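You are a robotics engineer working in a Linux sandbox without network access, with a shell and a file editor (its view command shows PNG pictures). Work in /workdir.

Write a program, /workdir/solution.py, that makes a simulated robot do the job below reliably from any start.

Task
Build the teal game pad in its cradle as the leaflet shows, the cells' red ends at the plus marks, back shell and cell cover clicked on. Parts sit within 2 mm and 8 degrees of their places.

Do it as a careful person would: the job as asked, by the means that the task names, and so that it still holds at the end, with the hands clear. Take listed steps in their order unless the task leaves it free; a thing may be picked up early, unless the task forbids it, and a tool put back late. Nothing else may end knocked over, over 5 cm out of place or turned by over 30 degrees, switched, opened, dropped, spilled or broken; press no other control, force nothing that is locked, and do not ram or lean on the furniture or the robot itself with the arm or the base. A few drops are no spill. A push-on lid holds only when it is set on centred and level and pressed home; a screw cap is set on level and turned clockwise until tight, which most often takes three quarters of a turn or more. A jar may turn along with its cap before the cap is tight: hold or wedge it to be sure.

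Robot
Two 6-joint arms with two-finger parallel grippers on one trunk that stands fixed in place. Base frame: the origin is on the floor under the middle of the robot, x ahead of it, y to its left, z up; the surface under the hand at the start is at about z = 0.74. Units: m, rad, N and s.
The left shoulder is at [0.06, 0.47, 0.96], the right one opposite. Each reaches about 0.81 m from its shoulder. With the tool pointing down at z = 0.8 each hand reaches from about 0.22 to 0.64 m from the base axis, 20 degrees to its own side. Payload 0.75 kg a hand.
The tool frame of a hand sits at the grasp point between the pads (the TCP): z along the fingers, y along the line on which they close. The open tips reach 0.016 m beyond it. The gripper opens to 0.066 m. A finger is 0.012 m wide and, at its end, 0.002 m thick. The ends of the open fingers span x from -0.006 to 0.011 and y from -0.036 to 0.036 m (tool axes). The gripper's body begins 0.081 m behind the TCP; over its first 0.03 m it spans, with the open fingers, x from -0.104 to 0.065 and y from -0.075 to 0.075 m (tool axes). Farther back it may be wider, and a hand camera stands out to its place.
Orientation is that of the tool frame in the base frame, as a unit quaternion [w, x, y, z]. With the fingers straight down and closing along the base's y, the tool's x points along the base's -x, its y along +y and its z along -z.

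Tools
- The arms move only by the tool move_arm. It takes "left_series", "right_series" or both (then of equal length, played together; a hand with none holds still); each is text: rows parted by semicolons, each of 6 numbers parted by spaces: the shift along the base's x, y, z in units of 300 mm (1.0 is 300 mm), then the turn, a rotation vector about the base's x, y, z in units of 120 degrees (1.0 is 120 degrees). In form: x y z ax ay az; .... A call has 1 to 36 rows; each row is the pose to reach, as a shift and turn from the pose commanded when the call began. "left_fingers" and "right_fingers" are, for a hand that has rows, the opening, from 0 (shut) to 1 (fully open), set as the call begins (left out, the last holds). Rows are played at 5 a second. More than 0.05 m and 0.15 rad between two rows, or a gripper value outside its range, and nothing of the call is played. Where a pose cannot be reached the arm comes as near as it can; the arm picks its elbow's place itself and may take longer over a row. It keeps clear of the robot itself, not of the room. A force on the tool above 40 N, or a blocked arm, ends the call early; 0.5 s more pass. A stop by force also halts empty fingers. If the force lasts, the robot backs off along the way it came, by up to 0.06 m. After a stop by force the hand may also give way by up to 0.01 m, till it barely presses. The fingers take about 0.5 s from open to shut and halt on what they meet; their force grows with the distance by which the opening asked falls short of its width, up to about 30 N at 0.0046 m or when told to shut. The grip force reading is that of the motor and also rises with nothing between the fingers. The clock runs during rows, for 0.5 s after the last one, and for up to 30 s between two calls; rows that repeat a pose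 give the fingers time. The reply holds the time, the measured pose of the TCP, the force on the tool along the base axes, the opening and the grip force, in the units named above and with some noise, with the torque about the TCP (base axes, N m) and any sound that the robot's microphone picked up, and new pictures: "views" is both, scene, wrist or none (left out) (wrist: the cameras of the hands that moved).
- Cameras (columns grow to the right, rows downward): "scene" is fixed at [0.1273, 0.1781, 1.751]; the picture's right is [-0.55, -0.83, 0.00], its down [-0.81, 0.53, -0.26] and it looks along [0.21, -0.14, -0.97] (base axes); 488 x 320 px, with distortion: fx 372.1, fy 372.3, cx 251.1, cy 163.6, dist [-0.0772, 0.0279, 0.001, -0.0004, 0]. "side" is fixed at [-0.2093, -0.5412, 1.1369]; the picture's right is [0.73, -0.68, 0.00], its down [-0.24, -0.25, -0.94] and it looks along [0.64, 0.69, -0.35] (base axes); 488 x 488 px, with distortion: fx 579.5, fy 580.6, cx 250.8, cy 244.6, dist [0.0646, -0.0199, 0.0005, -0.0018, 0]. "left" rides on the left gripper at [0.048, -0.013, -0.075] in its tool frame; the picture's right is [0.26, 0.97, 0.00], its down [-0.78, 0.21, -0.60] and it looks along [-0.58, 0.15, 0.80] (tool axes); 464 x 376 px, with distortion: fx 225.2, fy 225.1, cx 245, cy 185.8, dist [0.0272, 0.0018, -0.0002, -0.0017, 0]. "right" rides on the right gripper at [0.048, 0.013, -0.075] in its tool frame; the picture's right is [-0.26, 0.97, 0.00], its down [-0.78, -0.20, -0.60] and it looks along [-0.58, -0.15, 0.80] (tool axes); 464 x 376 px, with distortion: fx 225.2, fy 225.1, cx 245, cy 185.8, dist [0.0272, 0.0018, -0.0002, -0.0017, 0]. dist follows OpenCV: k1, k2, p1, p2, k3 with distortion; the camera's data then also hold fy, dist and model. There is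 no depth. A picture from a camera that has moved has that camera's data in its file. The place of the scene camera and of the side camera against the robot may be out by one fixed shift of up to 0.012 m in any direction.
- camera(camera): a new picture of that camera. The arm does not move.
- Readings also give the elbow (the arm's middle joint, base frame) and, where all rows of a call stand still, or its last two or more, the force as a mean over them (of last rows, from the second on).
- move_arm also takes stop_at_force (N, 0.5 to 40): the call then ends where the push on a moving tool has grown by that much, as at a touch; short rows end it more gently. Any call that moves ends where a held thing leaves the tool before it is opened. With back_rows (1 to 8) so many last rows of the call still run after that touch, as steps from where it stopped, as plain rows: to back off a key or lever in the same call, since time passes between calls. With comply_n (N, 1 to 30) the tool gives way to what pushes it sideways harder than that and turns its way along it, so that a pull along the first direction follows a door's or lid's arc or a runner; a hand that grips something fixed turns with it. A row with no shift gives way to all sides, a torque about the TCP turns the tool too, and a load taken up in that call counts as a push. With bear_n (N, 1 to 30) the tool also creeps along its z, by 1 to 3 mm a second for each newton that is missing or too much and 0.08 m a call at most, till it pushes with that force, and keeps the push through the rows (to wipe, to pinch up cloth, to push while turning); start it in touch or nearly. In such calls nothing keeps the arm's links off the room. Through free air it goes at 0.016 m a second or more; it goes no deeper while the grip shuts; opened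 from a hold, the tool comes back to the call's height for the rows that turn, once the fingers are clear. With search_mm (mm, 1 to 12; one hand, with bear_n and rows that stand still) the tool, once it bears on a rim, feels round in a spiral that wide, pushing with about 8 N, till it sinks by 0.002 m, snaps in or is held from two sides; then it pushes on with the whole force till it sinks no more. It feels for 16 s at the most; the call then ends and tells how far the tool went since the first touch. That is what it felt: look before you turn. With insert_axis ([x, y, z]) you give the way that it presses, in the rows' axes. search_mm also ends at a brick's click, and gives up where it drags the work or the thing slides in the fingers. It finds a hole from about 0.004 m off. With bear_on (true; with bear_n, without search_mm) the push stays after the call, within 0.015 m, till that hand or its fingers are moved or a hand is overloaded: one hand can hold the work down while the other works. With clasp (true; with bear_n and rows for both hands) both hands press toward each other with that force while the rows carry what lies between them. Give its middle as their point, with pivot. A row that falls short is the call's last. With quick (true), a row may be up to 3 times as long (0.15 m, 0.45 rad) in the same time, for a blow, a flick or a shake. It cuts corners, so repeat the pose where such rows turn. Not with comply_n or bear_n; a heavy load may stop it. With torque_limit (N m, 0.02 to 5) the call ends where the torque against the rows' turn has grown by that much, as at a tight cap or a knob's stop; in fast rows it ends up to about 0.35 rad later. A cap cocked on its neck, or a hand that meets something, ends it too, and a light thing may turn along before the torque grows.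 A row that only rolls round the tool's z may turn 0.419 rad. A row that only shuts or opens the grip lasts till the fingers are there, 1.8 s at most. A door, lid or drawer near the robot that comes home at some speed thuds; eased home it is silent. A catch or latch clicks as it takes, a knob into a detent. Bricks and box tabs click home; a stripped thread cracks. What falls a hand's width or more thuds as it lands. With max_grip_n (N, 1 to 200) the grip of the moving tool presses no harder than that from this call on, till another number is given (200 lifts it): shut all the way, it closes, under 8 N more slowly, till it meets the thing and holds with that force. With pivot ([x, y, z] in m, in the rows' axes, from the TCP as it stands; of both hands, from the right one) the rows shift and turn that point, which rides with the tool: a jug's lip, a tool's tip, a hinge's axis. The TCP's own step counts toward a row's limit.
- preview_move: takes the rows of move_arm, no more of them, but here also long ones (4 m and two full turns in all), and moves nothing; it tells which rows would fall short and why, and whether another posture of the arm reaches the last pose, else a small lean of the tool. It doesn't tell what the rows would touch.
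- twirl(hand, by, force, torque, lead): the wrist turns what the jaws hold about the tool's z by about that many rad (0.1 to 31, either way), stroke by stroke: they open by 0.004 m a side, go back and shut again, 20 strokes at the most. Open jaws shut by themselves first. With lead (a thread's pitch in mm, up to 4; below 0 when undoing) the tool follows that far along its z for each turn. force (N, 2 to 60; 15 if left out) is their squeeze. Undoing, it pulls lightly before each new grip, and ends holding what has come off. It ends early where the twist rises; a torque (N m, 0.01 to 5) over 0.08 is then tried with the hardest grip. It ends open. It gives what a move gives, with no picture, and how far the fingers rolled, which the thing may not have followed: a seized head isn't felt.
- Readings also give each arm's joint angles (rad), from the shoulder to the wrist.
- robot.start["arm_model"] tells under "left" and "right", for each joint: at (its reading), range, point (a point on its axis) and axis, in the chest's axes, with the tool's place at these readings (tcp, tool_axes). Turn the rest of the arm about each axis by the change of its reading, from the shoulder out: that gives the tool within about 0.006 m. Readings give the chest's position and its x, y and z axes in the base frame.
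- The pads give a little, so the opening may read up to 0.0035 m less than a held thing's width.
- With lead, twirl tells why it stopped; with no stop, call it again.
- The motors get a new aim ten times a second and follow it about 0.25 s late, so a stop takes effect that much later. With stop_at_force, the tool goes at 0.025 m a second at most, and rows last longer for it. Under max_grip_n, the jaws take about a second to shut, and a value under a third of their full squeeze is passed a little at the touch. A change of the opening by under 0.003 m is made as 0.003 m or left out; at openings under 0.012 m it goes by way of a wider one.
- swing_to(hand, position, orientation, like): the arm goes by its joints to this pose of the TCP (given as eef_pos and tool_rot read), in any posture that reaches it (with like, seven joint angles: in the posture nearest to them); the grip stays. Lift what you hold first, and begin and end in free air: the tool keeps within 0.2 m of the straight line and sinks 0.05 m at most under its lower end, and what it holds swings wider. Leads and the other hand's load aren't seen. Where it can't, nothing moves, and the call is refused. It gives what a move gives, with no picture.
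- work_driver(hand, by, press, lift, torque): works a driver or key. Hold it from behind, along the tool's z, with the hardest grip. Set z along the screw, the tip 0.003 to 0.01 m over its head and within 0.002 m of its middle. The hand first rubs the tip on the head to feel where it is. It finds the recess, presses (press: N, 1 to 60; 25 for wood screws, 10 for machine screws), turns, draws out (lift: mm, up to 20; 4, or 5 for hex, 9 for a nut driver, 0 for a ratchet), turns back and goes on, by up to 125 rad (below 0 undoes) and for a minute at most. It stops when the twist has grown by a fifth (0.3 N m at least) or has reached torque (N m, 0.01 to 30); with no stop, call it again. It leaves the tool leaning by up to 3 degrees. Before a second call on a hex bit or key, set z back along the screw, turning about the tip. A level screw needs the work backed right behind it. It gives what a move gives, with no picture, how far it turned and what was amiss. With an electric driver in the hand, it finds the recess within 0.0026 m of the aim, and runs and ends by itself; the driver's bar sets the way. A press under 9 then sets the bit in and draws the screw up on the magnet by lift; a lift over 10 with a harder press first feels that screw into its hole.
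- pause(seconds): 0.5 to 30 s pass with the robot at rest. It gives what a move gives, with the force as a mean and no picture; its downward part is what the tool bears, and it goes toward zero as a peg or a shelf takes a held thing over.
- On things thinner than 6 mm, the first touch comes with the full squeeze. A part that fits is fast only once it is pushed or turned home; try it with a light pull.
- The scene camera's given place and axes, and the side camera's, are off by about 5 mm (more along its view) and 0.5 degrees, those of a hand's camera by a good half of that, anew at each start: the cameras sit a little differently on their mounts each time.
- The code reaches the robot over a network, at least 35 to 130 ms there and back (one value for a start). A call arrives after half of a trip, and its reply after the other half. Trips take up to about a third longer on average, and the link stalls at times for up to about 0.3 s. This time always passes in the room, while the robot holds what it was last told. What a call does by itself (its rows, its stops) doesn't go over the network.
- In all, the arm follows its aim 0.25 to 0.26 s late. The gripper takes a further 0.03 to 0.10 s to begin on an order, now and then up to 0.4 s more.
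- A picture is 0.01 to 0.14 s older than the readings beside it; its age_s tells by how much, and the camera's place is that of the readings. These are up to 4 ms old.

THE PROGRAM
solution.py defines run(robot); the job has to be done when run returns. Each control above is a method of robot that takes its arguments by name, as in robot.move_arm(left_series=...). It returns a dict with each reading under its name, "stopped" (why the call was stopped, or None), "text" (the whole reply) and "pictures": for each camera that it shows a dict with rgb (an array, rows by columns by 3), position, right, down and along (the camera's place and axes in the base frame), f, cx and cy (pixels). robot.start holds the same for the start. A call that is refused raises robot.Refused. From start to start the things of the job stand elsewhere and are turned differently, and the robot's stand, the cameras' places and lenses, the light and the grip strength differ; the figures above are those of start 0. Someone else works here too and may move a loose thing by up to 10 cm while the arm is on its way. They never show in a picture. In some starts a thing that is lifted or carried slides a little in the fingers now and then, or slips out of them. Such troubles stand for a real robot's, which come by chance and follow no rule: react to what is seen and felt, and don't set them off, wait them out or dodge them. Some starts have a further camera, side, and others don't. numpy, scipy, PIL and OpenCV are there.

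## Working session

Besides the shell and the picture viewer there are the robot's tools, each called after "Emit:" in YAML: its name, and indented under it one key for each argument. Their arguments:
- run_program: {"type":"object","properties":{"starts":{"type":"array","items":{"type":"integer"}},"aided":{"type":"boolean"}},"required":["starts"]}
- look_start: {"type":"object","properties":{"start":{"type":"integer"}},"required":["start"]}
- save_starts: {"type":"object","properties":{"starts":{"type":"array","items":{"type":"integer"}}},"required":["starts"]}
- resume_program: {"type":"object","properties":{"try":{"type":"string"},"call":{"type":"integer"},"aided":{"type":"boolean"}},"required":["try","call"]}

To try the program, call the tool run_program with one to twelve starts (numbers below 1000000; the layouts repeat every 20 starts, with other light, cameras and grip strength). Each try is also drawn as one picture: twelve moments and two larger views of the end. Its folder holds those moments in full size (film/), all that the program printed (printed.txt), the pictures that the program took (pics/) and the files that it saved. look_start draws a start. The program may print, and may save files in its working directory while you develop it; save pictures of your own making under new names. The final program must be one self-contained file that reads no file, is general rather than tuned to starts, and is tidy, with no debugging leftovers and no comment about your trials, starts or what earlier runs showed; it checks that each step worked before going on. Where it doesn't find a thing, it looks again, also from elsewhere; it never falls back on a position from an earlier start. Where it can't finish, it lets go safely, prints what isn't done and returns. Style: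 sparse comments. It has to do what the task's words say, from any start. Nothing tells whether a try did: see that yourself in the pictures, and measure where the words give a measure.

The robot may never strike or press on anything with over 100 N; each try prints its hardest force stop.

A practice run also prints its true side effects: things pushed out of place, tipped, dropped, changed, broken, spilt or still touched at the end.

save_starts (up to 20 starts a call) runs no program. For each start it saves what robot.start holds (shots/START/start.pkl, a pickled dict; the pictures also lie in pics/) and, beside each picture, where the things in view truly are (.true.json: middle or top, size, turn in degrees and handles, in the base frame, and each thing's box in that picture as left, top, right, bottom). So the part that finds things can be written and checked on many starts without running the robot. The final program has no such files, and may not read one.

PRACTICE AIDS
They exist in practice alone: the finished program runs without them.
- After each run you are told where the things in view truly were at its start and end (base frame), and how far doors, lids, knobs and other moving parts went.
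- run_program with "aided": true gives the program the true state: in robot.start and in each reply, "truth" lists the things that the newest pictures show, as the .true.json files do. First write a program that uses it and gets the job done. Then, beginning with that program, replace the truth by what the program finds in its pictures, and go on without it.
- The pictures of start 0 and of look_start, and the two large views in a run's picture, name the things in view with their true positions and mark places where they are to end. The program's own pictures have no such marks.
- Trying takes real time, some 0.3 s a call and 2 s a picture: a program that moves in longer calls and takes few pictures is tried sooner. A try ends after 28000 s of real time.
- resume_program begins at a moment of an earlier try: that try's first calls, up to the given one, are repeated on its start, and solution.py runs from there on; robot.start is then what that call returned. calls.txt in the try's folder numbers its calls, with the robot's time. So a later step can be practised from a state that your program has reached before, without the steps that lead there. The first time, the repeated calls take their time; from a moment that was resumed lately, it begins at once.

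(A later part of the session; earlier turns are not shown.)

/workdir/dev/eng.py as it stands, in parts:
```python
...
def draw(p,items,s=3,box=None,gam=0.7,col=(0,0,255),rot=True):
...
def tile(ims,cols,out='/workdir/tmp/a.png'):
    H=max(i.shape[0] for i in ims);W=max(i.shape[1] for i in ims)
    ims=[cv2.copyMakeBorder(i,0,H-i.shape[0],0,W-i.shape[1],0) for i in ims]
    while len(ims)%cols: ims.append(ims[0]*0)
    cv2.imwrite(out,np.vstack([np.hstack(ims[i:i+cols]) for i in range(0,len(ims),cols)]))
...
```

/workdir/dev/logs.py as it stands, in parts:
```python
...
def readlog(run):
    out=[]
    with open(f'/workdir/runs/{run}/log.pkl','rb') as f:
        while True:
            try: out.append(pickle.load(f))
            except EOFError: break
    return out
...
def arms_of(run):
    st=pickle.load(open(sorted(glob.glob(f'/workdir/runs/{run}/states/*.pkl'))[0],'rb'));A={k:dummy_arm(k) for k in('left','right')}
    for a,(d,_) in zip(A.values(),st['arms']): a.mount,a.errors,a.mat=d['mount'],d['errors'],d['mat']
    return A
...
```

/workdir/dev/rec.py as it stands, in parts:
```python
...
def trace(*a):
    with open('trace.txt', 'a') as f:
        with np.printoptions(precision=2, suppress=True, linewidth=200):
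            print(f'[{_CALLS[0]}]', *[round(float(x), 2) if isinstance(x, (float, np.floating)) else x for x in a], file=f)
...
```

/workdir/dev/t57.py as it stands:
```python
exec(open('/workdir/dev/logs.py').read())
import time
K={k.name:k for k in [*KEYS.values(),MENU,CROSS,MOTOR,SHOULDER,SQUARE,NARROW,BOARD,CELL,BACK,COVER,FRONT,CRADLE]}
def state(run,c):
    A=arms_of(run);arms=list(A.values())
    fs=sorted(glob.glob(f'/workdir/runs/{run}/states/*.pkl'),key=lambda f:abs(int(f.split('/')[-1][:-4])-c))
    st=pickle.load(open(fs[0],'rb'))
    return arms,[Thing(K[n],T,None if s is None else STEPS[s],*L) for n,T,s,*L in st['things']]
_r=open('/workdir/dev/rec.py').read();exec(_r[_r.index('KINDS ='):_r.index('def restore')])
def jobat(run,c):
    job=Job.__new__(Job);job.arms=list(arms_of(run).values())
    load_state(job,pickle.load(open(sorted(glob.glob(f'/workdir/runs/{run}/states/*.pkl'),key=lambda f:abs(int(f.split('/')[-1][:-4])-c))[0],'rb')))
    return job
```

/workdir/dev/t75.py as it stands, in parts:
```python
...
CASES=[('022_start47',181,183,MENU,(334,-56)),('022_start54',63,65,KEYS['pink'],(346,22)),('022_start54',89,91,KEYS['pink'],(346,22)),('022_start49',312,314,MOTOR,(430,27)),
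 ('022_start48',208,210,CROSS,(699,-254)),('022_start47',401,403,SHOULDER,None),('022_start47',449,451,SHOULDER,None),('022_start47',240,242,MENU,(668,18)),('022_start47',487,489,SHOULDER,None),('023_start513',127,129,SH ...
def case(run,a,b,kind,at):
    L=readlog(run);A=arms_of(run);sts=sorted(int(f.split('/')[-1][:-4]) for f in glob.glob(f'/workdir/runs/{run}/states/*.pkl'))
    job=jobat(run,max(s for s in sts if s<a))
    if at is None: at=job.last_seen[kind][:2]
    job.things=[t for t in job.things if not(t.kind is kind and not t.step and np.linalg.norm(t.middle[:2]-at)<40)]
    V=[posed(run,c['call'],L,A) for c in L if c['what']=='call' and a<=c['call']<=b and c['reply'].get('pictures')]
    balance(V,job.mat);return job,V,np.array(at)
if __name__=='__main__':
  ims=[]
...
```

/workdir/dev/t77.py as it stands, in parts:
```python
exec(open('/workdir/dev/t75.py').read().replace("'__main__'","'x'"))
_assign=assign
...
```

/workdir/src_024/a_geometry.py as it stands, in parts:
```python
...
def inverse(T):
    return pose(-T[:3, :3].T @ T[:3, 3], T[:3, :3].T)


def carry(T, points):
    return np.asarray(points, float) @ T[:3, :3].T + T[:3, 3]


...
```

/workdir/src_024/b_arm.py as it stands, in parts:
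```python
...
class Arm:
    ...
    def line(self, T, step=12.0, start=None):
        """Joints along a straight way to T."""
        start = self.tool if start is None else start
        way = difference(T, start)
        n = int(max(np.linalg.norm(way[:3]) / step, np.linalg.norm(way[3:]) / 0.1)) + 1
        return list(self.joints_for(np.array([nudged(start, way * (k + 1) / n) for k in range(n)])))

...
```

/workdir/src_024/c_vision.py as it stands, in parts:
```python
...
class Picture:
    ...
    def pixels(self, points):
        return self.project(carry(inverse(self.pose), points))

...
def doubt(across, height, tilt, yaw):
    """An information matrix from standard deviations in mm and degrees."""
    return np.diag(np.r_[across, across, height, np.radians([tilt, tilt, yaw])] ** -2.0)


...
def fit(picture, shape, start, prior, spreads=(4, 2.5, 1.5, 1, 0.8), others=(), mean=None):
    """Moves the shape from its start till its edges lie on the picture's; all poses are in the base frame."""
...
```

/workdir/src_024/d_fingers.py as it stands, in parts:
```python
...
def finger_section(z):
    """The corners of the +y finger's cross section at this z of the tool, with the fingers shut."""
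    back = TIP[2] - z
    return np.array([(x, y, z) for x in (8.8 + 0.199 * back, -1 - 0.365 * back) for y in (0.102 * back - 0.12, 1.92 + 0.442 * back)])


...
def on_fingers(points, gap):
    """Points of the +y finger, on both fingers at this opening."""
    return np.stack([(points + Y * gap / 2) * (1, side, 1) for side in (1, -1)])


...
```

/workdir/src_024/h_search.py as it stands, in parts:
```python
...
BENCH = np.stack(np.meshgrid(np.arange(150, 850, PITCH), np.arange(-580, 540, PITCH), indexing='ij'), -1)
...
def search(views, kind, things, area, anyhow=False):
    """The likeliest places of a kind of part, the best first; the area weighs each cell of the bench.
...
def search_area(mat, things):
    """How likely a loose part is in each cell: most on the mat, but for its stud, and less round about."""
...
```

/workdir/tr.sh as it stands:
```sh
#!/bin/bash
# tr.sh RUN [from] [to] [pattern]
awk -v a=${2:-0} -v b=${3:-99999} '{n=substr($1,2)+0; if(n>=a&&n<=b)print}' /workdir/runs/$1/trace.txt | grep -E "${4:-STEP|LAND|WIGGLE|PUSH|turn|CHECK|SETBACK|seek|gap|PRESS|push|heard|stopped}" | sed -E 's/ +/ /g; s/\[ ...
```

View /workdir/tmp/a.png

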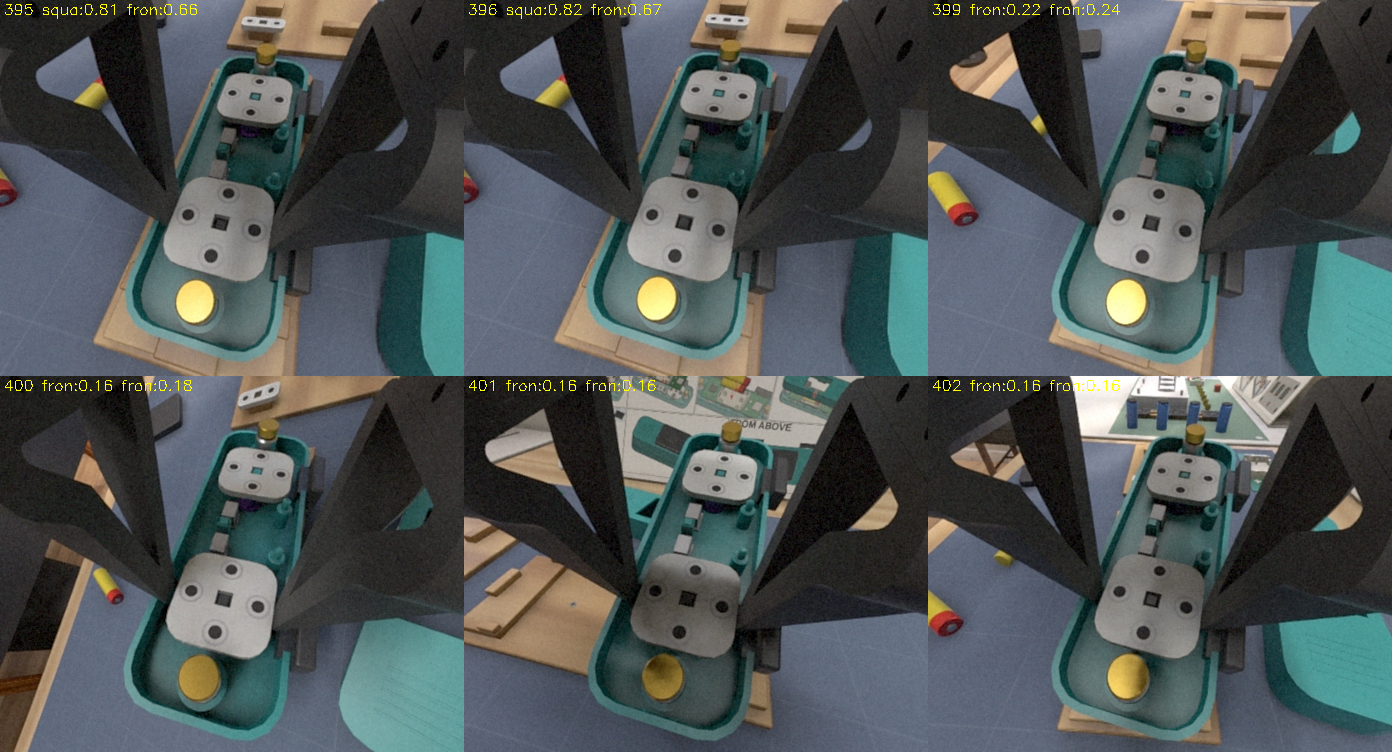

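```bash
cd /workdir && cat > dev/t82.py <<'EOF'
exec(open('/workdir/dev/t57.py').read())
# releases: opening asked, gap reached, tip height over the shell floor
import re
for run in sorted(glob.glob('/workdir/runs/'+sys.argv[1])):
    run=run.split('/')[-1];L=readlog(run);calls={l['call']:l for l in L if l['what']=='call'}
    S=[l for l in L if l['what']=='sight'];A=arms_of(run) if S else None
    for c,l in calls.items():
        for side in ('left','right'):
            f=l['args'].get(side+'_fingers')
            if f and c>60 and abs(calls[c-1]['reply'][side+'_grasp_force'])>4 and len(l['args'][side+'_series'].split(';'))==4:
                prev=[s for s in S if c-3<=s['call']<c and s['side']==side]
                if len(prev)<2 or prev[-1]['kind']!='front shell': continue
                part=[s for s in prev if s['kind']!='front shell'][-1]
                if sys.argv[2] not in part['kind']: continue
                F=prev[-1];tool=inverse(F['pose'])@F['camera']@inverse(F['mount'])
                tips=carry(tool,on_fingers(finger_section(16.5),f*66).reshape(-1,3))
                print(run,c,part['kind'],'ask %.1f got %.1f then %.1f force %.1f'%(f*66,1000*l['reply'][side+'_finger_gap'],1000*calls[c+1]['reply'][side+'_finger_gap'],calls[c+1]['reply'][side+'_grasp_force']),'tipz %.1f'%tips[:,2].min(),'tip y',tips[:,1].min().round(1),tips[:,1].max().round(1),'x',tips[:,0].min().round(1),tips[:,0].max().round(1),'part z %.1f'%(inverse(F['pose'])@part['pose'])[2,3])
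EOF
python dev/t82.py "02[1-4]*" pad
```

```text
021_start43 287 square pad ask 46.0 got 46.4 then 46.4 force 0.2 tipz 7.2 tip y -24.6 25.3 x -47.9 -38.9 part z 8.9
021_start43 322 square pad ask 46.0 got 46.4 then 46.4 force 0.1 tipz 9.3 tip y -24.2 25.6 x 36.0 45.8 part z 9.1
021_start43 345 narrow pad ask 19.1 got 18.7 then 18.7 force 0.0 tipz 5.7 tip y -21.9 1.1 x -2.4 6.2 part z 8.9
021_start44 424 square pad ask 46.0 got 45.8 then 45.8 force 0.1 tipz 8.5 tip y -25.0 24.9 x -46.9 -37.3 part z 8.8
021_start44 452 square pad ask 46.0 got 45.8 then 45.8 force 0.0 tipz 8.5 tip y -25.2 24.7 x 39.1 48.9 part z 8.5
021_start44 483 narrow pad ask 19.1 got 18.8 then 18.8 force 0.0 tipz 5.8 tip y -21.0 1.9 x -2.7 6.3 part z 8.9
022_start48 438 square pad ask 47.5 got 47.3 then 47.3 force 0.0 tipz 9.5 tip y -25.9 25.6 x -46.6 -36.7 part z 10.4
022_start48 542 square pad ask 47.5 got 47.6 then 47.8 force 0.0 tipz 10.0 tip y -25.3 26.1 x -49.9 -39.7 part z 10.3
022_start48 582 square pad ask 49.0 got 48.9 then 48.9 force 0.0 tipz 12.0 tip y -26.0 26.9 x -49.0 -39.3 part z 11.0
024_start55 378 square pad ask 47.5 got 47.2 then 47.5 force 0.2 tipz 8.4 tip y -25.9 25.5 x -48.0 -38.0 part z 8.7
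024_start55 398 square pad ask 51.0 got 46.8 then 46.8 force 0.1 tipz 7.4 tip y -26.5 28.4 x 40.0 49.8 part z 9.3
024_start55 429 square pad ask 46.0 got 46.4 then 46.4 force 0.1 tipz 5.2 tip y -24.1 25.8 x 40.5 50.8 part z 5.7
024_start55 481 square pad ask 47.5 got 47.5 then 47.5 force 0.0 tipz 10.6 tip y -23.2 28.2 x 40.2 50.2 part z 10.5
024_start57 401 square pad ask 49.0 got 47.7 then 48.8 force 0.0 tipz 7.6 tip y -26.3 26.5 x -47.3 -37.5 part z 8.7
024_start57 417 square pad ask 47.5 got 47.7 then 47.8 force 0.0 tipz 8.0 tip y -26.0 25.4 x 38.2 48.1 part z 8.8
024_start57 434 narrow pad ask 22.1 got 21.8 then 21.8 force 0.0 tipz 6.1 tip y -23.2 2.8 x -6.3 3.6 part z 8.2
024_start58 416 square pad ask 49.0 got 46.6 then 47.4 force 0.0 tipz 8.0 tip y -26.1 26.8 x -47.1 -37.2 part z 8.5
024_start58 502 square pad ask 49.0 got 48.6 then 48.8 force 0.1 tipz 7.9 tip y -22.5 30.4 x -39.8 -30.4 part z 11.4
024_start59 317 square pad ask 47.5 got 47.9 then 47.9 force 0.0 tipz 9.1 tip y -25.3 26.1 x -46.6 -36.8 part z 11.2
024_start59 355 square pad ask 49.0 got 47.3 then 48.6 force 0.1 tipz 9.9 tip y -25.8 27.1 x 36.6 45.8 part z 9.2
```

```bash
cd /workdir && W=150 ./tr.sh 024_start56 381 470 "STEP|LAND|WIGGLE|CHECK|SETBACK|PRESS|base|gap" | awk '/base/{ if ($0 ~ /base 0\.[0-4]/) print; next} {print}'
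```

```text
[381] CHECK shoulder key 0.59 [-0.07 -0.13 0.73 -1.38 -0.18 0.11] [0.59, 0.58, 0.7]
[381] STEP shoulder key right 10.43 seat lean 18.47 22.06 [578.3 -114.46 746.79] width 6.9 True at [-0.08 3.1 12.15]
[387] gap 6.3 6.9 33.2 miss [1.14 0.56 -0.93 0.12 0.12 -0.06]
[393] LAND shoulder key [-0.09 1.73 12.05 0.16 -0.2 -0.16] [6.06 -6.64 4.6]
[394] WIGGLE shoulder key [-0.78 0.44 10.85 0.08 -0.25 0.1] [5.66 -6.64 4.]
[395] WIGGLE shoulder key [-0.61 -0.22 12.71 0.19 -0.45 -0.44] [8.34 -9.75 5.2]
[402] LAND shoulder key [-0.59 0.9 11.09 -0.14 0.14 -0.02] [-3.08 3.92 0.5]
[403] WIGGLE shoulder key [-1.32 -1.54 12.6 0.13 -0.37 0.15] [8.94 -9.85 2.8]
[410] LAND shoulder key [-0.86 1.83 12.12 0.33 -0.17 0.18] [-4.78 5.42 5.7]
[411] WIGGLE shoulder key [0.28 0.34 8.04 -0.19 -0.18 0.17] [6.65 -9.24 1.4]
[412] WIGGLE shoulder key [0.82 -0.25 3. -0.14 -0.5 0.3] [6.96 -7.54 2.3]
[416] base 0.44 507 [0.67 -0.98 1.31 -0.05 0.2 0.02]
[417] base 0.49 368 [-1.17 -0.48 3.96 -0.26 -0.03 -0.71]
[417] CHECK shoulder key 0.56 [0.21 -0.51 1.5 -7.85 -0.35 -0.41] [0.67, 0.5, 0.75]
[418] base 0.47 444 [1.57 -1.71 -0.76 0.35 0.12 0.72]
[420] CHECK shoulder key 0.6 [0.19 -0.17 2.96 -2.24 -0.41 -0.17] [0.66, 0.67, 0.73, 0.59, 0.7]
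[424] PRESS shoulder key left 22.27 2.32
[428] base 0.48 483 [0.34 -0.28 1.69 -0.18 -0.08 -0.09]
[431] base 0.4 529 [-1.98 0.66 2.53 -0.17 0.07 -0.39]
[431] CHECK shoulder key 0.56 [-0.33 0.01 2.67 1.15 0.08 0.21] [0.73, 0.69, 0.67]
[432] base 0.42 424 [1.42 0.45 -2.79 0.51 0.29 0.18]
[434] CHECK shoulder key 0.65 [-0.4 -0.07 3.18 0.96 0.45 -0.02] [0.72, 0.69, 0.67, 0.69, 0.72]
[434] SETBACK the shoulder key does not sit right
[434] STEP shoulder key right 11.15 seat lean 24.42 27.94 [509.27 -3.35 766.86] width 6.9 True at [-0.42 3.1 11.45]
[444] gap 6.3 6.9 32.8 miss [-0.37 -0.56 -0.05 -0.39 -0. -0.33]
[450] LAND shoulder key [-0.94 2.43 12.34 0.49 -0.6 0.52] [-1.97 3.67 1.3]
[451] WIGGLE shoulder key [-0.68 0.57 10.23 0.35 -0.35 0.13] [6.68 -9.17 1.6]
[452] WIGGLE shoulder key [-3.43 -0.94 10.3 0.45 -0.57 0.49] [6.48 -9.07 3.2]
[453] WIGGLE shoulder key [-1.24 -0.44 9.13 0.59 -0.28 0.68] [6.96 -8.16 1.9]
[454] WIGGLE shoulder key [-2.21 0.57 8.95 0.26 -0.58 0.09] [7.58 -9.34 3.6]
[461] LAND shoulder key [-1.35 0.42 8.02 0.34 -0.13 -0.4] [-3.08 4.48 7.1]
[462] WIGGLE shoulder key [0.28 -0.15 6.2 0.26 0.58 0.21] [7.07 -8.96 1.7]
[463] LAND shoulder key [0.18 -0.51 0.45 0. -0.38 0.1] [1.48 1.36 5.9]
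[468] CHECK shoulder key 0.61 [0.24 -0.37 0.63 -1.41 0.26 -0.29] [0.7, 0.73, 0.74]
```

```bash
cd /workdir && W=150 ./tr.sh 024_start73 535 625 "STEP|LAND|WIGGLE|CHECK|SETBACK|PRESS|base|gap" | awk '/base/{ if ($0 ~ /base 0\.[0-4]/) print; next} {print}'; cat runs/024_start60/trace.txt | head
```

```text
[535] STEP shoulder key right 15.26 seat lean 36.0 36.21 [449.68 -238.01 747.1] width 31.7 True at [0. 5.71 10.72]
[540] gap 30.8 31.7 32.4 miss [0.07 0.39 -0.16 -0. -0.08 -0.11]
[546] LAND shoulder key [-0.69 1.34 11.92 -0.43 0.64 0.25] [-4.35 2.85 7.7]
[547] WIGGLE shoulder key [-1.32 -0.78 11.48 0.45 -0.07 -0.26] [-1.72 1.18 2.4]
[554] LAND shoulder key [-0.4 2.09 11.9 -0.17 -0.11 0.22] [-0.12 0.7 6.]
[555] WIGGLE shoulder key [-2. -0.89 9.9 0.31 -0.01 0.54] [7.57 -5.7 1.9]
[556] WIGGLE shoulder key [-2.5 -0.34 10.19 0.55 -0.41 -0.15] [7.77 -5.9 4.2]
[557] WIGGLE shoulder key [-1.68 -0.84 9.89 0.61 -0.04 -0.12] [4.45 -4.44 4.2]
[558] WIGGLE shoulder key [-1.56 -1.81 11.52 0.55 -0.26 0.07] [1.62 -2.38 3.5]
[565] LAND shoulder key [-0.03 1.2 11.16 -0.24 0.3 0.1] [7.36 -5.7 6.2]
[566] WIGGLE shoulder key [-3.03 1.35 10.08 -0.02 0.03 0.09] [7.07 -6.01 4.]
[567] WIGGLE shoulder key [-1.32 -0.56 9.87 0.05 -0.21 -0.14] [6.16 -5.22 3.3]
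[570] SETBACK the shoulder key slid in the fingers
[577] STEP shoulder key right 18.35 seat lean 36.0 36.23 [449.68 -239.07 747.1] width 31.7 True at [0. 6.32 9.87]
[582] gap 30.8 31.7 33.9 miss [0.28 0.37 -0.75 -0.05 0.02 -0.08]
[588] LAND shoulder key [-0.77 2.99 11.69 -0.19 -0.04 0.56] [-3.9 1.02 7.]
[589] WIGGLE shoulder key [-2.03 -0.87 10.08 0.55 0.54 -0.03] [4.08 -3.42 3.4]
[590] WIGGLE shoulder key [-4.22 -1.72 10.4 0.74 0.31 0.66] [6.17 -5.73 3.1]
[597] LAND shoulder key [-0.44 1.6 11.7 0.1 -0.65 -0.05] [-1.21 -0.79 7.3]
[598] WIGGLE shoulder key [-1.61 -1.5 11.72 0.2 -0.46 0.26] [6.57 -5.23 2.2]
[605] LAND shoulder key [0.09 1.05 11.81 0.07 -0.08 -0.13] [3.68 -2.32 5.3]
[606] WIGGLE shoulder key [-4.13 -0.45 10.15 0.14 -0.37 0.42] [7.57 -5.74 2.2]
[613] LAND shoulder key [-1.31 2.07 11.39 -0.32 -0.58 0.67] [-5.1 1.63 8.5]
[614] WIGGLE shoulder key [-1.48 -0.65 10.19 0.36 -0.2 0.01] [7.87 -6.04 1.7]
[615] WIGGLE shoulder key [0.12 -0.89 6.8 0.29 -0.25 0.32] [6.17 -5.83 1.7]
[616] LAND shoulder key [-0.28 -0.53 6.32 0.11 -0.12 0.16] [9.07 -5.95 4.8]
[617] WIGGLE shoulder key [-0.01 -0.68 6.56 0.34 -0.42 0.28] [2.78 -3.11 3.7]
[618] WIGGLE shoulder key [-0.3 -0.56 6.41 -0.23 -0.15 -0.08] [12.83 -11.36 7.7]
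[624] CHECK shoulder key 0.67 [0.03 0.25 0.98 -3.91 0.31 -0.13] [0.81, 0.68, 0.73]
[8] mount 0.93 [ 2.55 -0.44  2.15  0.17  0.33  0.06]
[15] mount 0.92 [ 1.41  1.25  0.25 -0.16  0.03  0.13]
[24] mount 0.92 [ 2.53 -0.5   2.11  0.14  0.35  0.04]
[31] mount 0.9 [ 1.37  1.23  0.2  -0.17  0.07  0.13]
[40] mount 0.92 [ 2.54 -0.42  2.16  0.18  0.33  0.06]
[47] mount 0.92 [ 1.44  1.18  0.29 -0.19  0.    0.1 ]
```

```bash
cd /workdir && cat > dev/t83.py <<'EOF'
import re,glob,numpy as np,cv2
rows=[]
for f in sorted(glob.glob('/workdir/runs/02[34]*/trace.txt')):
    prev=None
    for l in open(f):
        m=re.search(r'\[(\d+)\] +(ERR|LAND|WIGGLE) shoulder key \[(.*?)\]',l)
        if m:
            v=np.array(m[3].split(),float)
            rows.append((f.split('/')[-2],int(m[1]),m[2],prev,v));prev=m[2]
W=np.full((700,1400,3),255,np.uint8)
for k,(ax,name) in enumerate(((1,'far'),(0,'along'))):
  for h in range(0,14): cv2.line(W,(700*k,680-50*h),(700*k+690,680-50*h),(220,220,220));cv2.putText(W,str(h),(700*k,680-50*h),0,.4,(0,0,0))
  for x in range(-4,5): cv2.line(W,(700*k+350+80*x,0),(700*k+350+80*x,700),(220,220,220));cv2.putText(W,f'{name}{x}',(700*k+330+80*x,695),0,.4,(0,0,0))
  for r,c,w,p,v in rows:
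    if w=='ERR': continue
    col=(0,0,255) if w=='LAND' and p=='ERR' else (255,0,0) if w=='WIGGLE' else (0,160,0)
    cv2.circle(W,(int(700*k+350+80*v[ax]),int(680-50*v[2])),4,col,-1)
cv2.imwrite('/workdir/tmp/a.png',W)
EOF
python dev/t83.py
```

```text
(no output)
```

View /workdir/tmp/a.png

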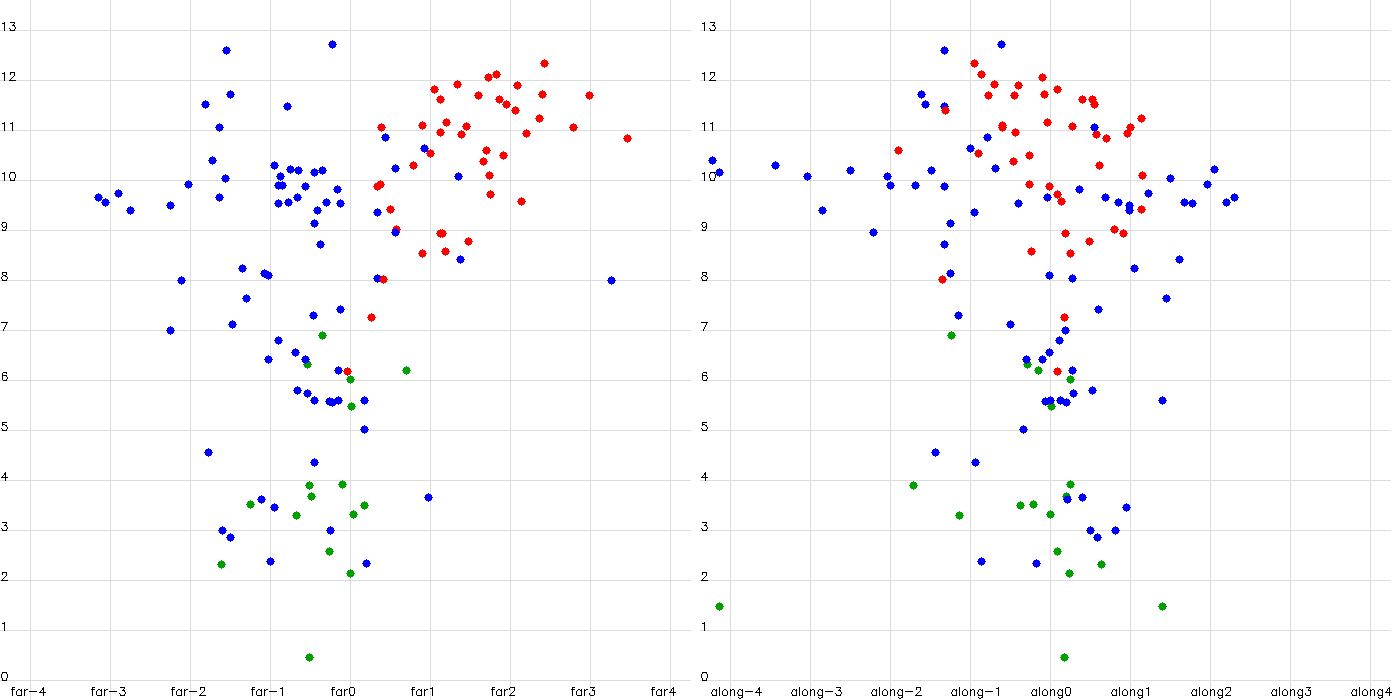

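```bash
cd /workdir && python dev/show.py 024_start56 "[410,411,412,415,416,417]" "s=1,cols=3,plain=True,full=True"; cp tmp/a.png tmp/b.png;  python dev/show.py 024_start73 "[543,547,558,567,590,598,606,615,616,617,618,621]" "s=1,cols=4,plain=True,full=True"
```

```text
(no output)
```

View /workdir/tmp/b.png

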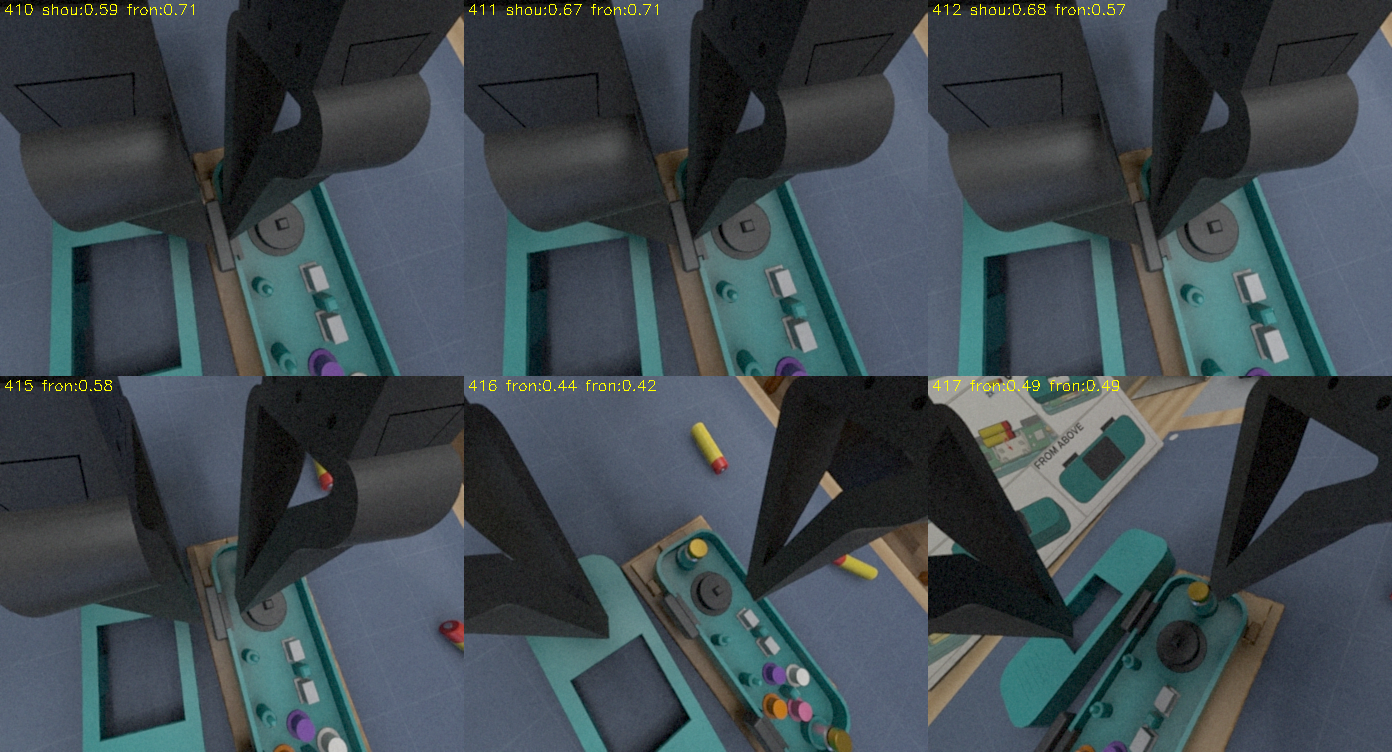

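View /workdir/tmp/a.png

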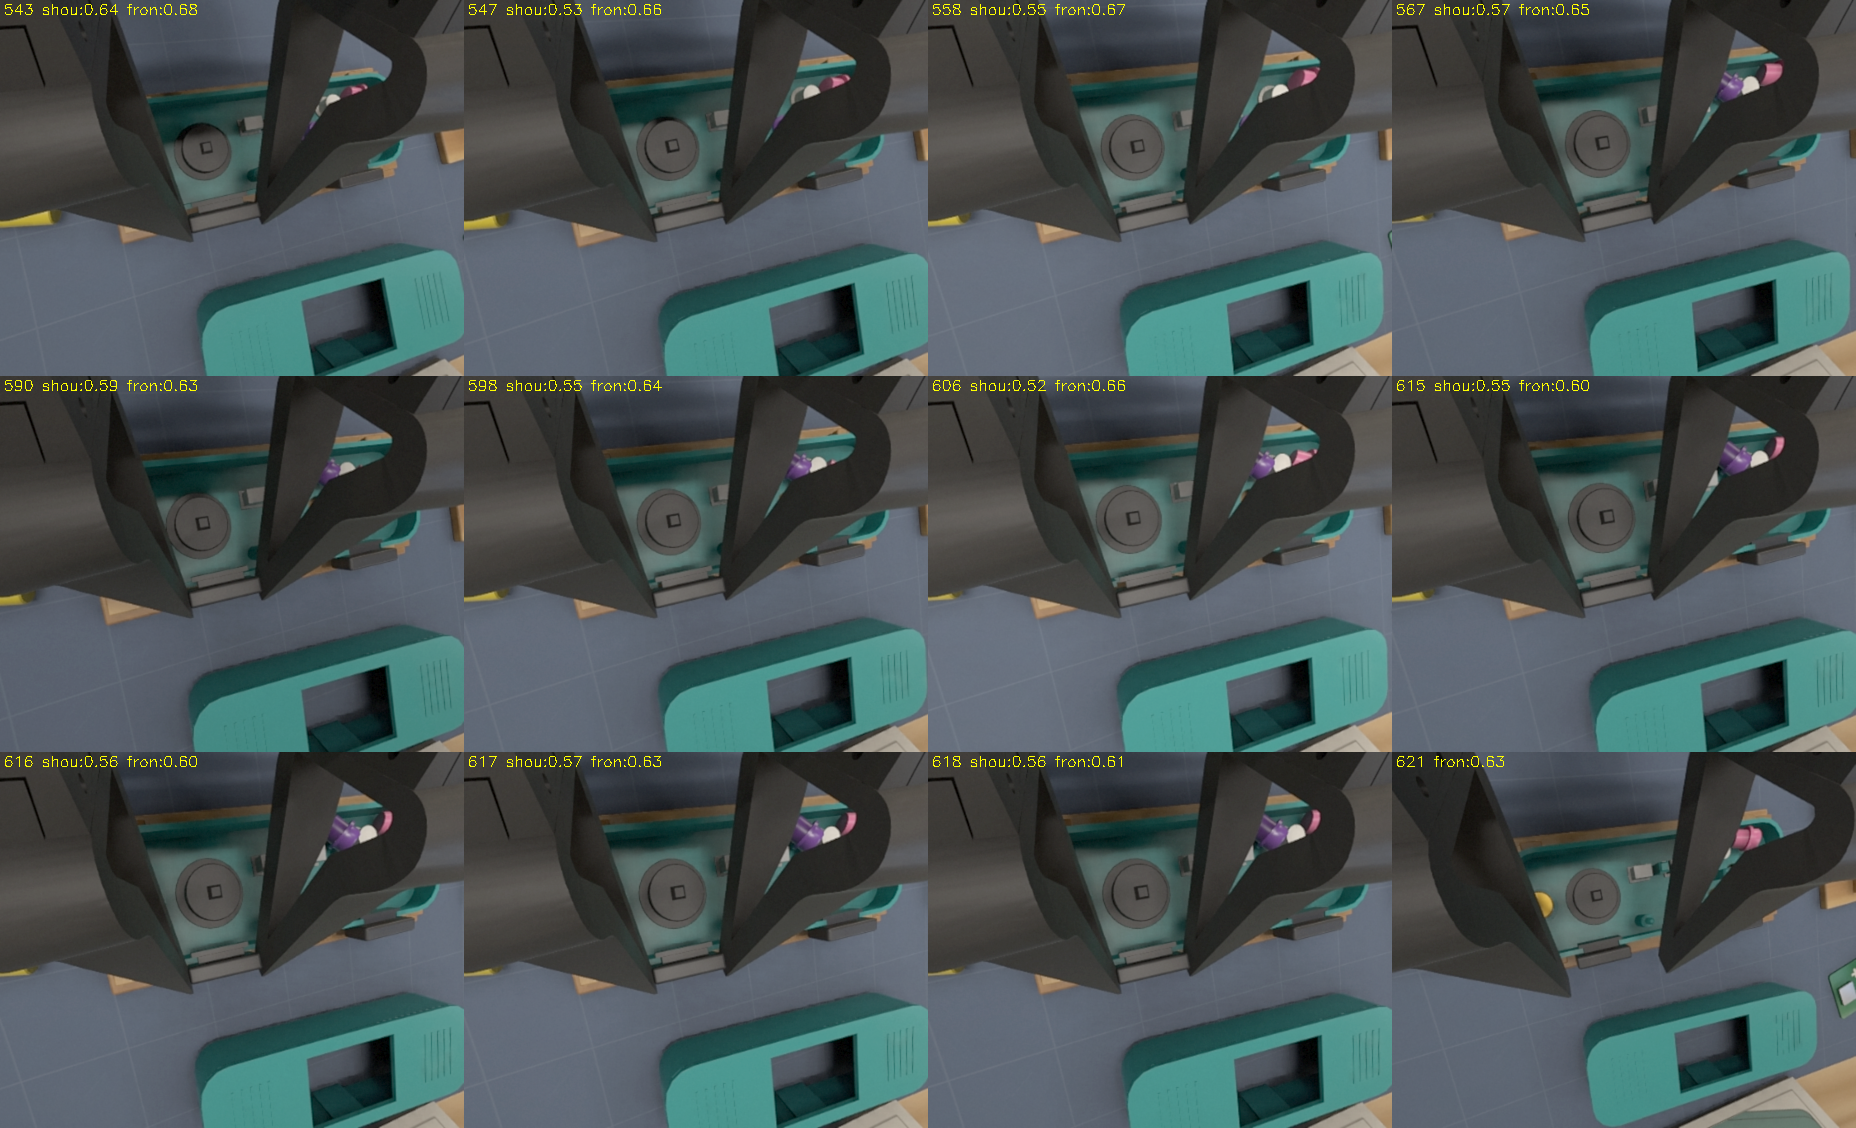

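```bash
cd /workdir && cat > dev/t84.py <<'EOF'
exec(open('/workdir/dev/t75.py').read().replace("'__main__'","'x'"))
ims=[]
for i in (5,8):
    run,a,b,kind,at=CASES[i];job,V,at=case(*CASES[i])
    area=search_area(job.mat,[t for t in job.things if t.local is None])*(np.linalg.norm(BENCH-at,axis=2)<60)
    f=search(V,kind,job.things,area,True)[0]
    for v in V[:3]:
        m=v.pixels(f.thing.middle);T=fit(v,kind.shape,f.thing.pose,doubt(1,1,1,2),(1.5,1)).pose
        ims.append(draw(v,[],7,np.r_[m-32,m+32],.45))
        if i==5: ims.append(draw(v,[(kind.shape,inverse(v.pose)@T)],7,np.r_[m-32,m+32],.45))
tile(ims,4)
EOF
python dev/t84.py
```

```text
(no output)
```

View /workdir/tmp/a.png

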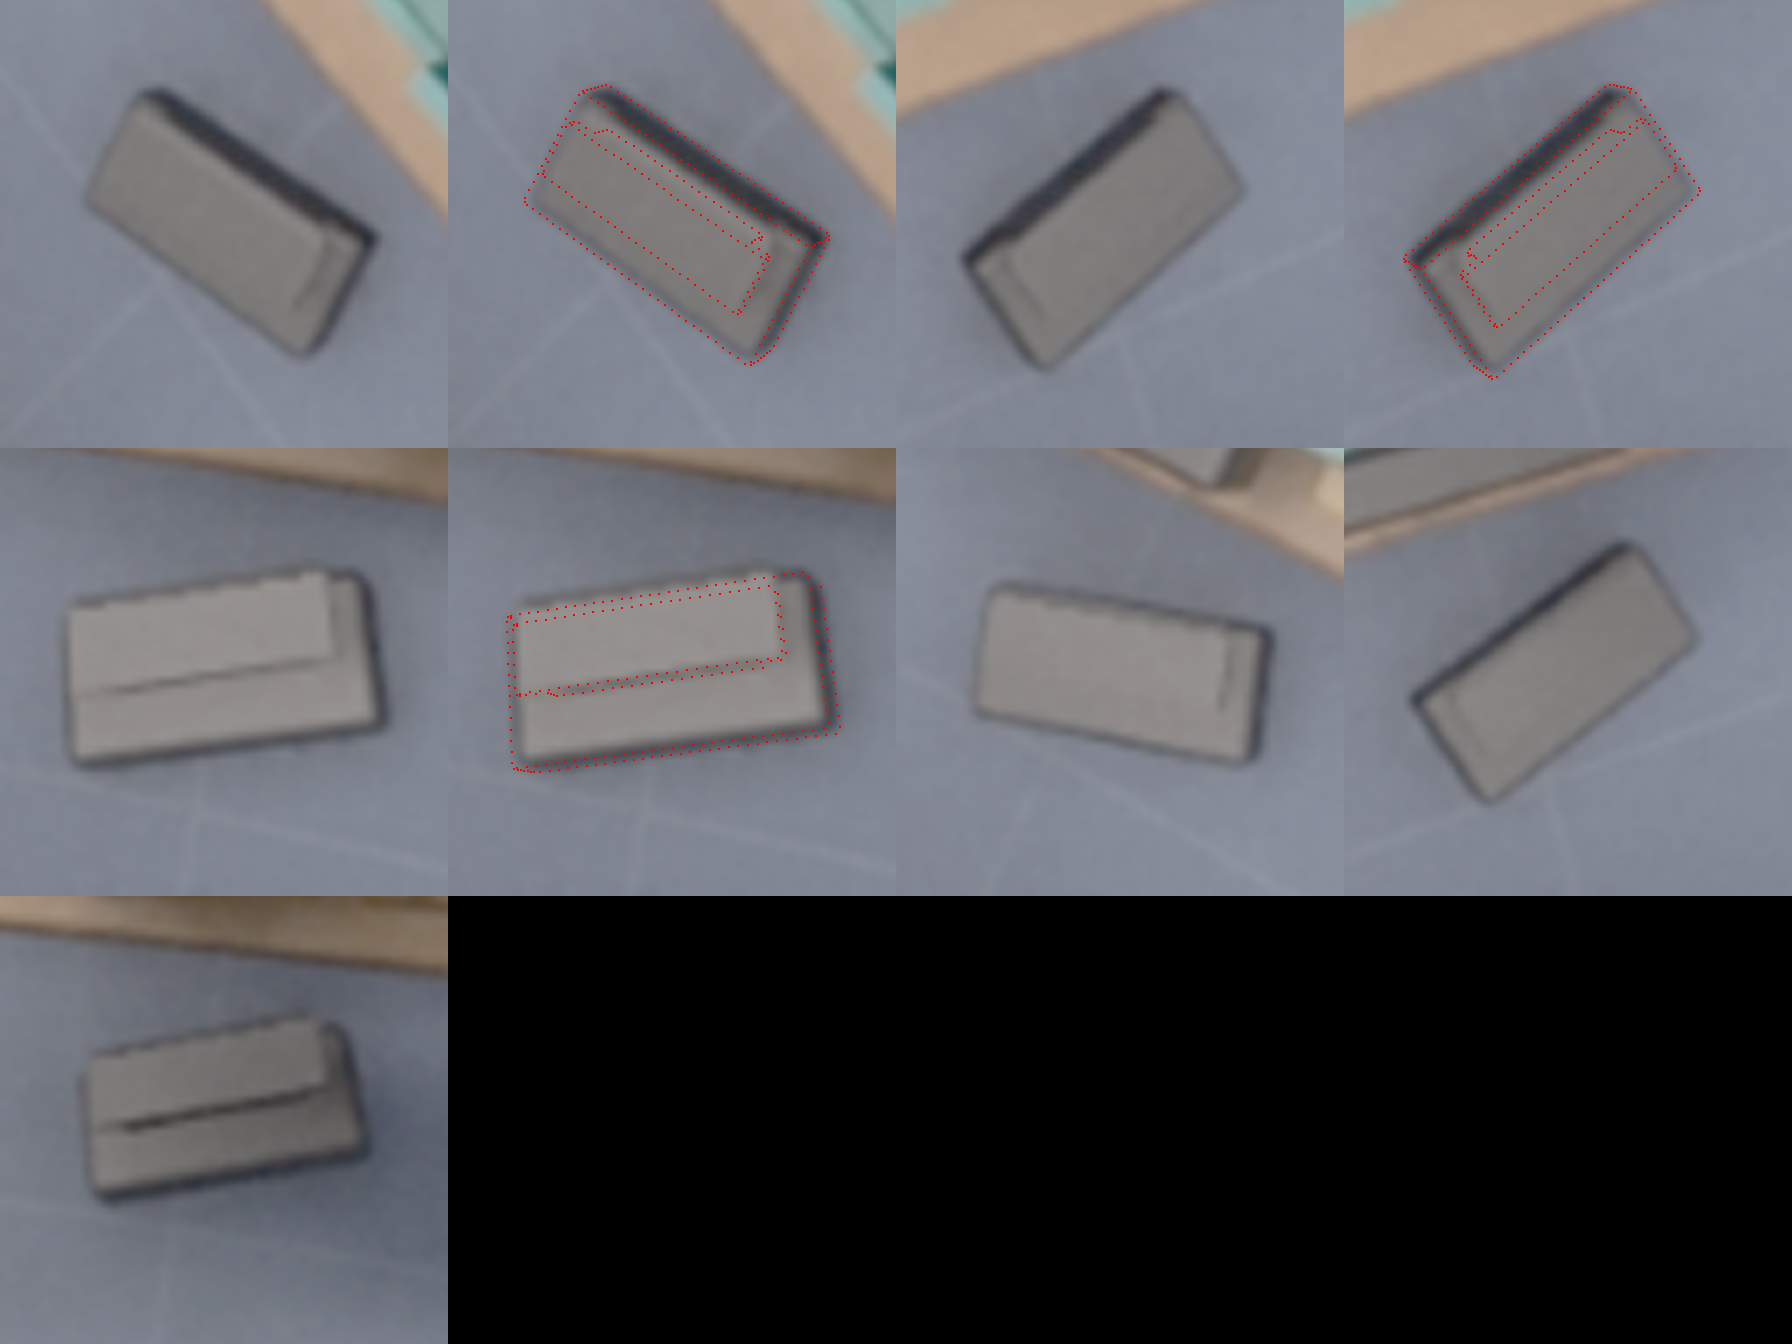

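```bash
cd /workdir; W=150 ./tr.sh 024_start73 410 497 "STEP|LAND|WIGGLE|CHECK|SETBACK|PRESS|PUSH|push"; python dev/show.py 024_start73 "[418,419,427,428,429,430,438,443,452,458,486,487,488,489,490,494]" "s=1,cols=4,plain=True,full=True"
```

```text
[410] CHECK motor 0.78 [-0.28 -0.53 -0.05 -1.42 -0.13 -0.02] [0.89, 0.7, 0.7]
[410] STEP motor right 2.05 seat lean 17.87 17.98 [355.96 -221.21 751.08] width 13.6 True at [-1.24 0. 12.2]
[422] LAND motor [0.27 -0.7 8.26 0.13 -0.3 -0.04] [-0.87 0.82 1.1]
[423] WIGGLE motor [0.81 -0.98 6.53 0.25 -0.32 -0.04] [10.21 -0.99 -0.6]
[424] LAND motor [1.21 0.05 6.93 0.3 -0.31 -0.01] [-3.54 0.19 1.5]
[425] WIGGLE motor [1.6 0.91 8.63 0.15 -0.34 -0.18] [-6.24 0.39 -0.7]
[426] WIGGLE motor [3.15 -0.86 8.39 0.14 -0.45 -0.24] [0.91 0.24 2.2]
[433] LAND motor [-0.83 -0.07 5.52 0.08 -0.03 -0.38] [-5.43 -0.79 8.1]
[435] push 7 0.0 [1.23 0.32 0.56] [-11.26 0.3 9.2]
[436] push 11 -2.18 [0.73 0.28 -0.67] [-5.06 1.19 12.3]
[437] push 15 -2.49 [1.17 0.14 -0.5] [-1.2 -0.25 16.6]
[438] PUSH motor [2.76 0.04 6.34 0.07 -0.08 -0.03] [-7.59 0.85 4.6]
[445] LAND motor [-0.77 -1.34 6.35 -0.04 -0.07 -0.11] [3.62 -0.4 1.9]
[446] WIGGLE motor [-0.57 0.22 2.7 -0.41 -0.05 0.08] [-5.85 -0.8 -1.]
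[448] push 7 0.0 [0.18 -0.39 -1.55] [5.24 -0.27 12.7]
[449] push 11 0.37 [-0.08 -0.5 -1.79] [-3.27 0.47 11.]
[450] push 15 0.37 [-0.06 0.39 -2.24] [6.85 0.41 18.2]
[451] PUSH motor [-0.57 0.58 -0.83 -0.02 -0. -0.04] [-7.47 1.42 1.6]
[456] CHECK motor 0.69 [0.83 -1.28 -1.25 -4.75 -6.67 -0.21] [0.91, 0.84, 0.68]
[459] CHECK motor 0.67 [0.74 -0.68 -0.84 -2.62 -5.45 -0.32] [0.91, 0.85, 0.67, 0.72, 0.7]
[459] STEP shoulder key right 8.34 relay lean 11.57 12.0 [450.14 -295.15 746.66] width 31.7 True at [0. 4.03 7.58]
[477] STEP shoulder key left 4.94 seat lean 12.0 12.83 [363.83 48.14 747.1] width 31.7 True at [0. 3.37 10.66]
[489] LAND shoulder key [1.01 0.39 11.05 0.01 -0.05 0.26] [-0.59 -2.3 2.3]
[490] WIGGLE shoulder key [-0.03 -0.66 9.65 -0.28 -0.31 -0.02] [-6.18 -7.7 3.3]
[491] WIGGLE shoulder key [0.01 0.18 5.6 -0.21 -0.31 0.16] [-6.39 -8.2 1.]
[492] LAND shoulder key [0. 0.04 3.31 -0.34 -0.47 -0.11] [0.81 2.11 2.3]
[497] CHECK shoulder key 0.65 [0.05 0.17 1.12 -7.74 0.32 0.13] [0.72, 0.66, 0.73]
[497] STEP shoulder key left inf seat lean 0.32 4.11 [403.89 -46.26 747.67] width 31.7 False at [0. 3.3 7.5]
```

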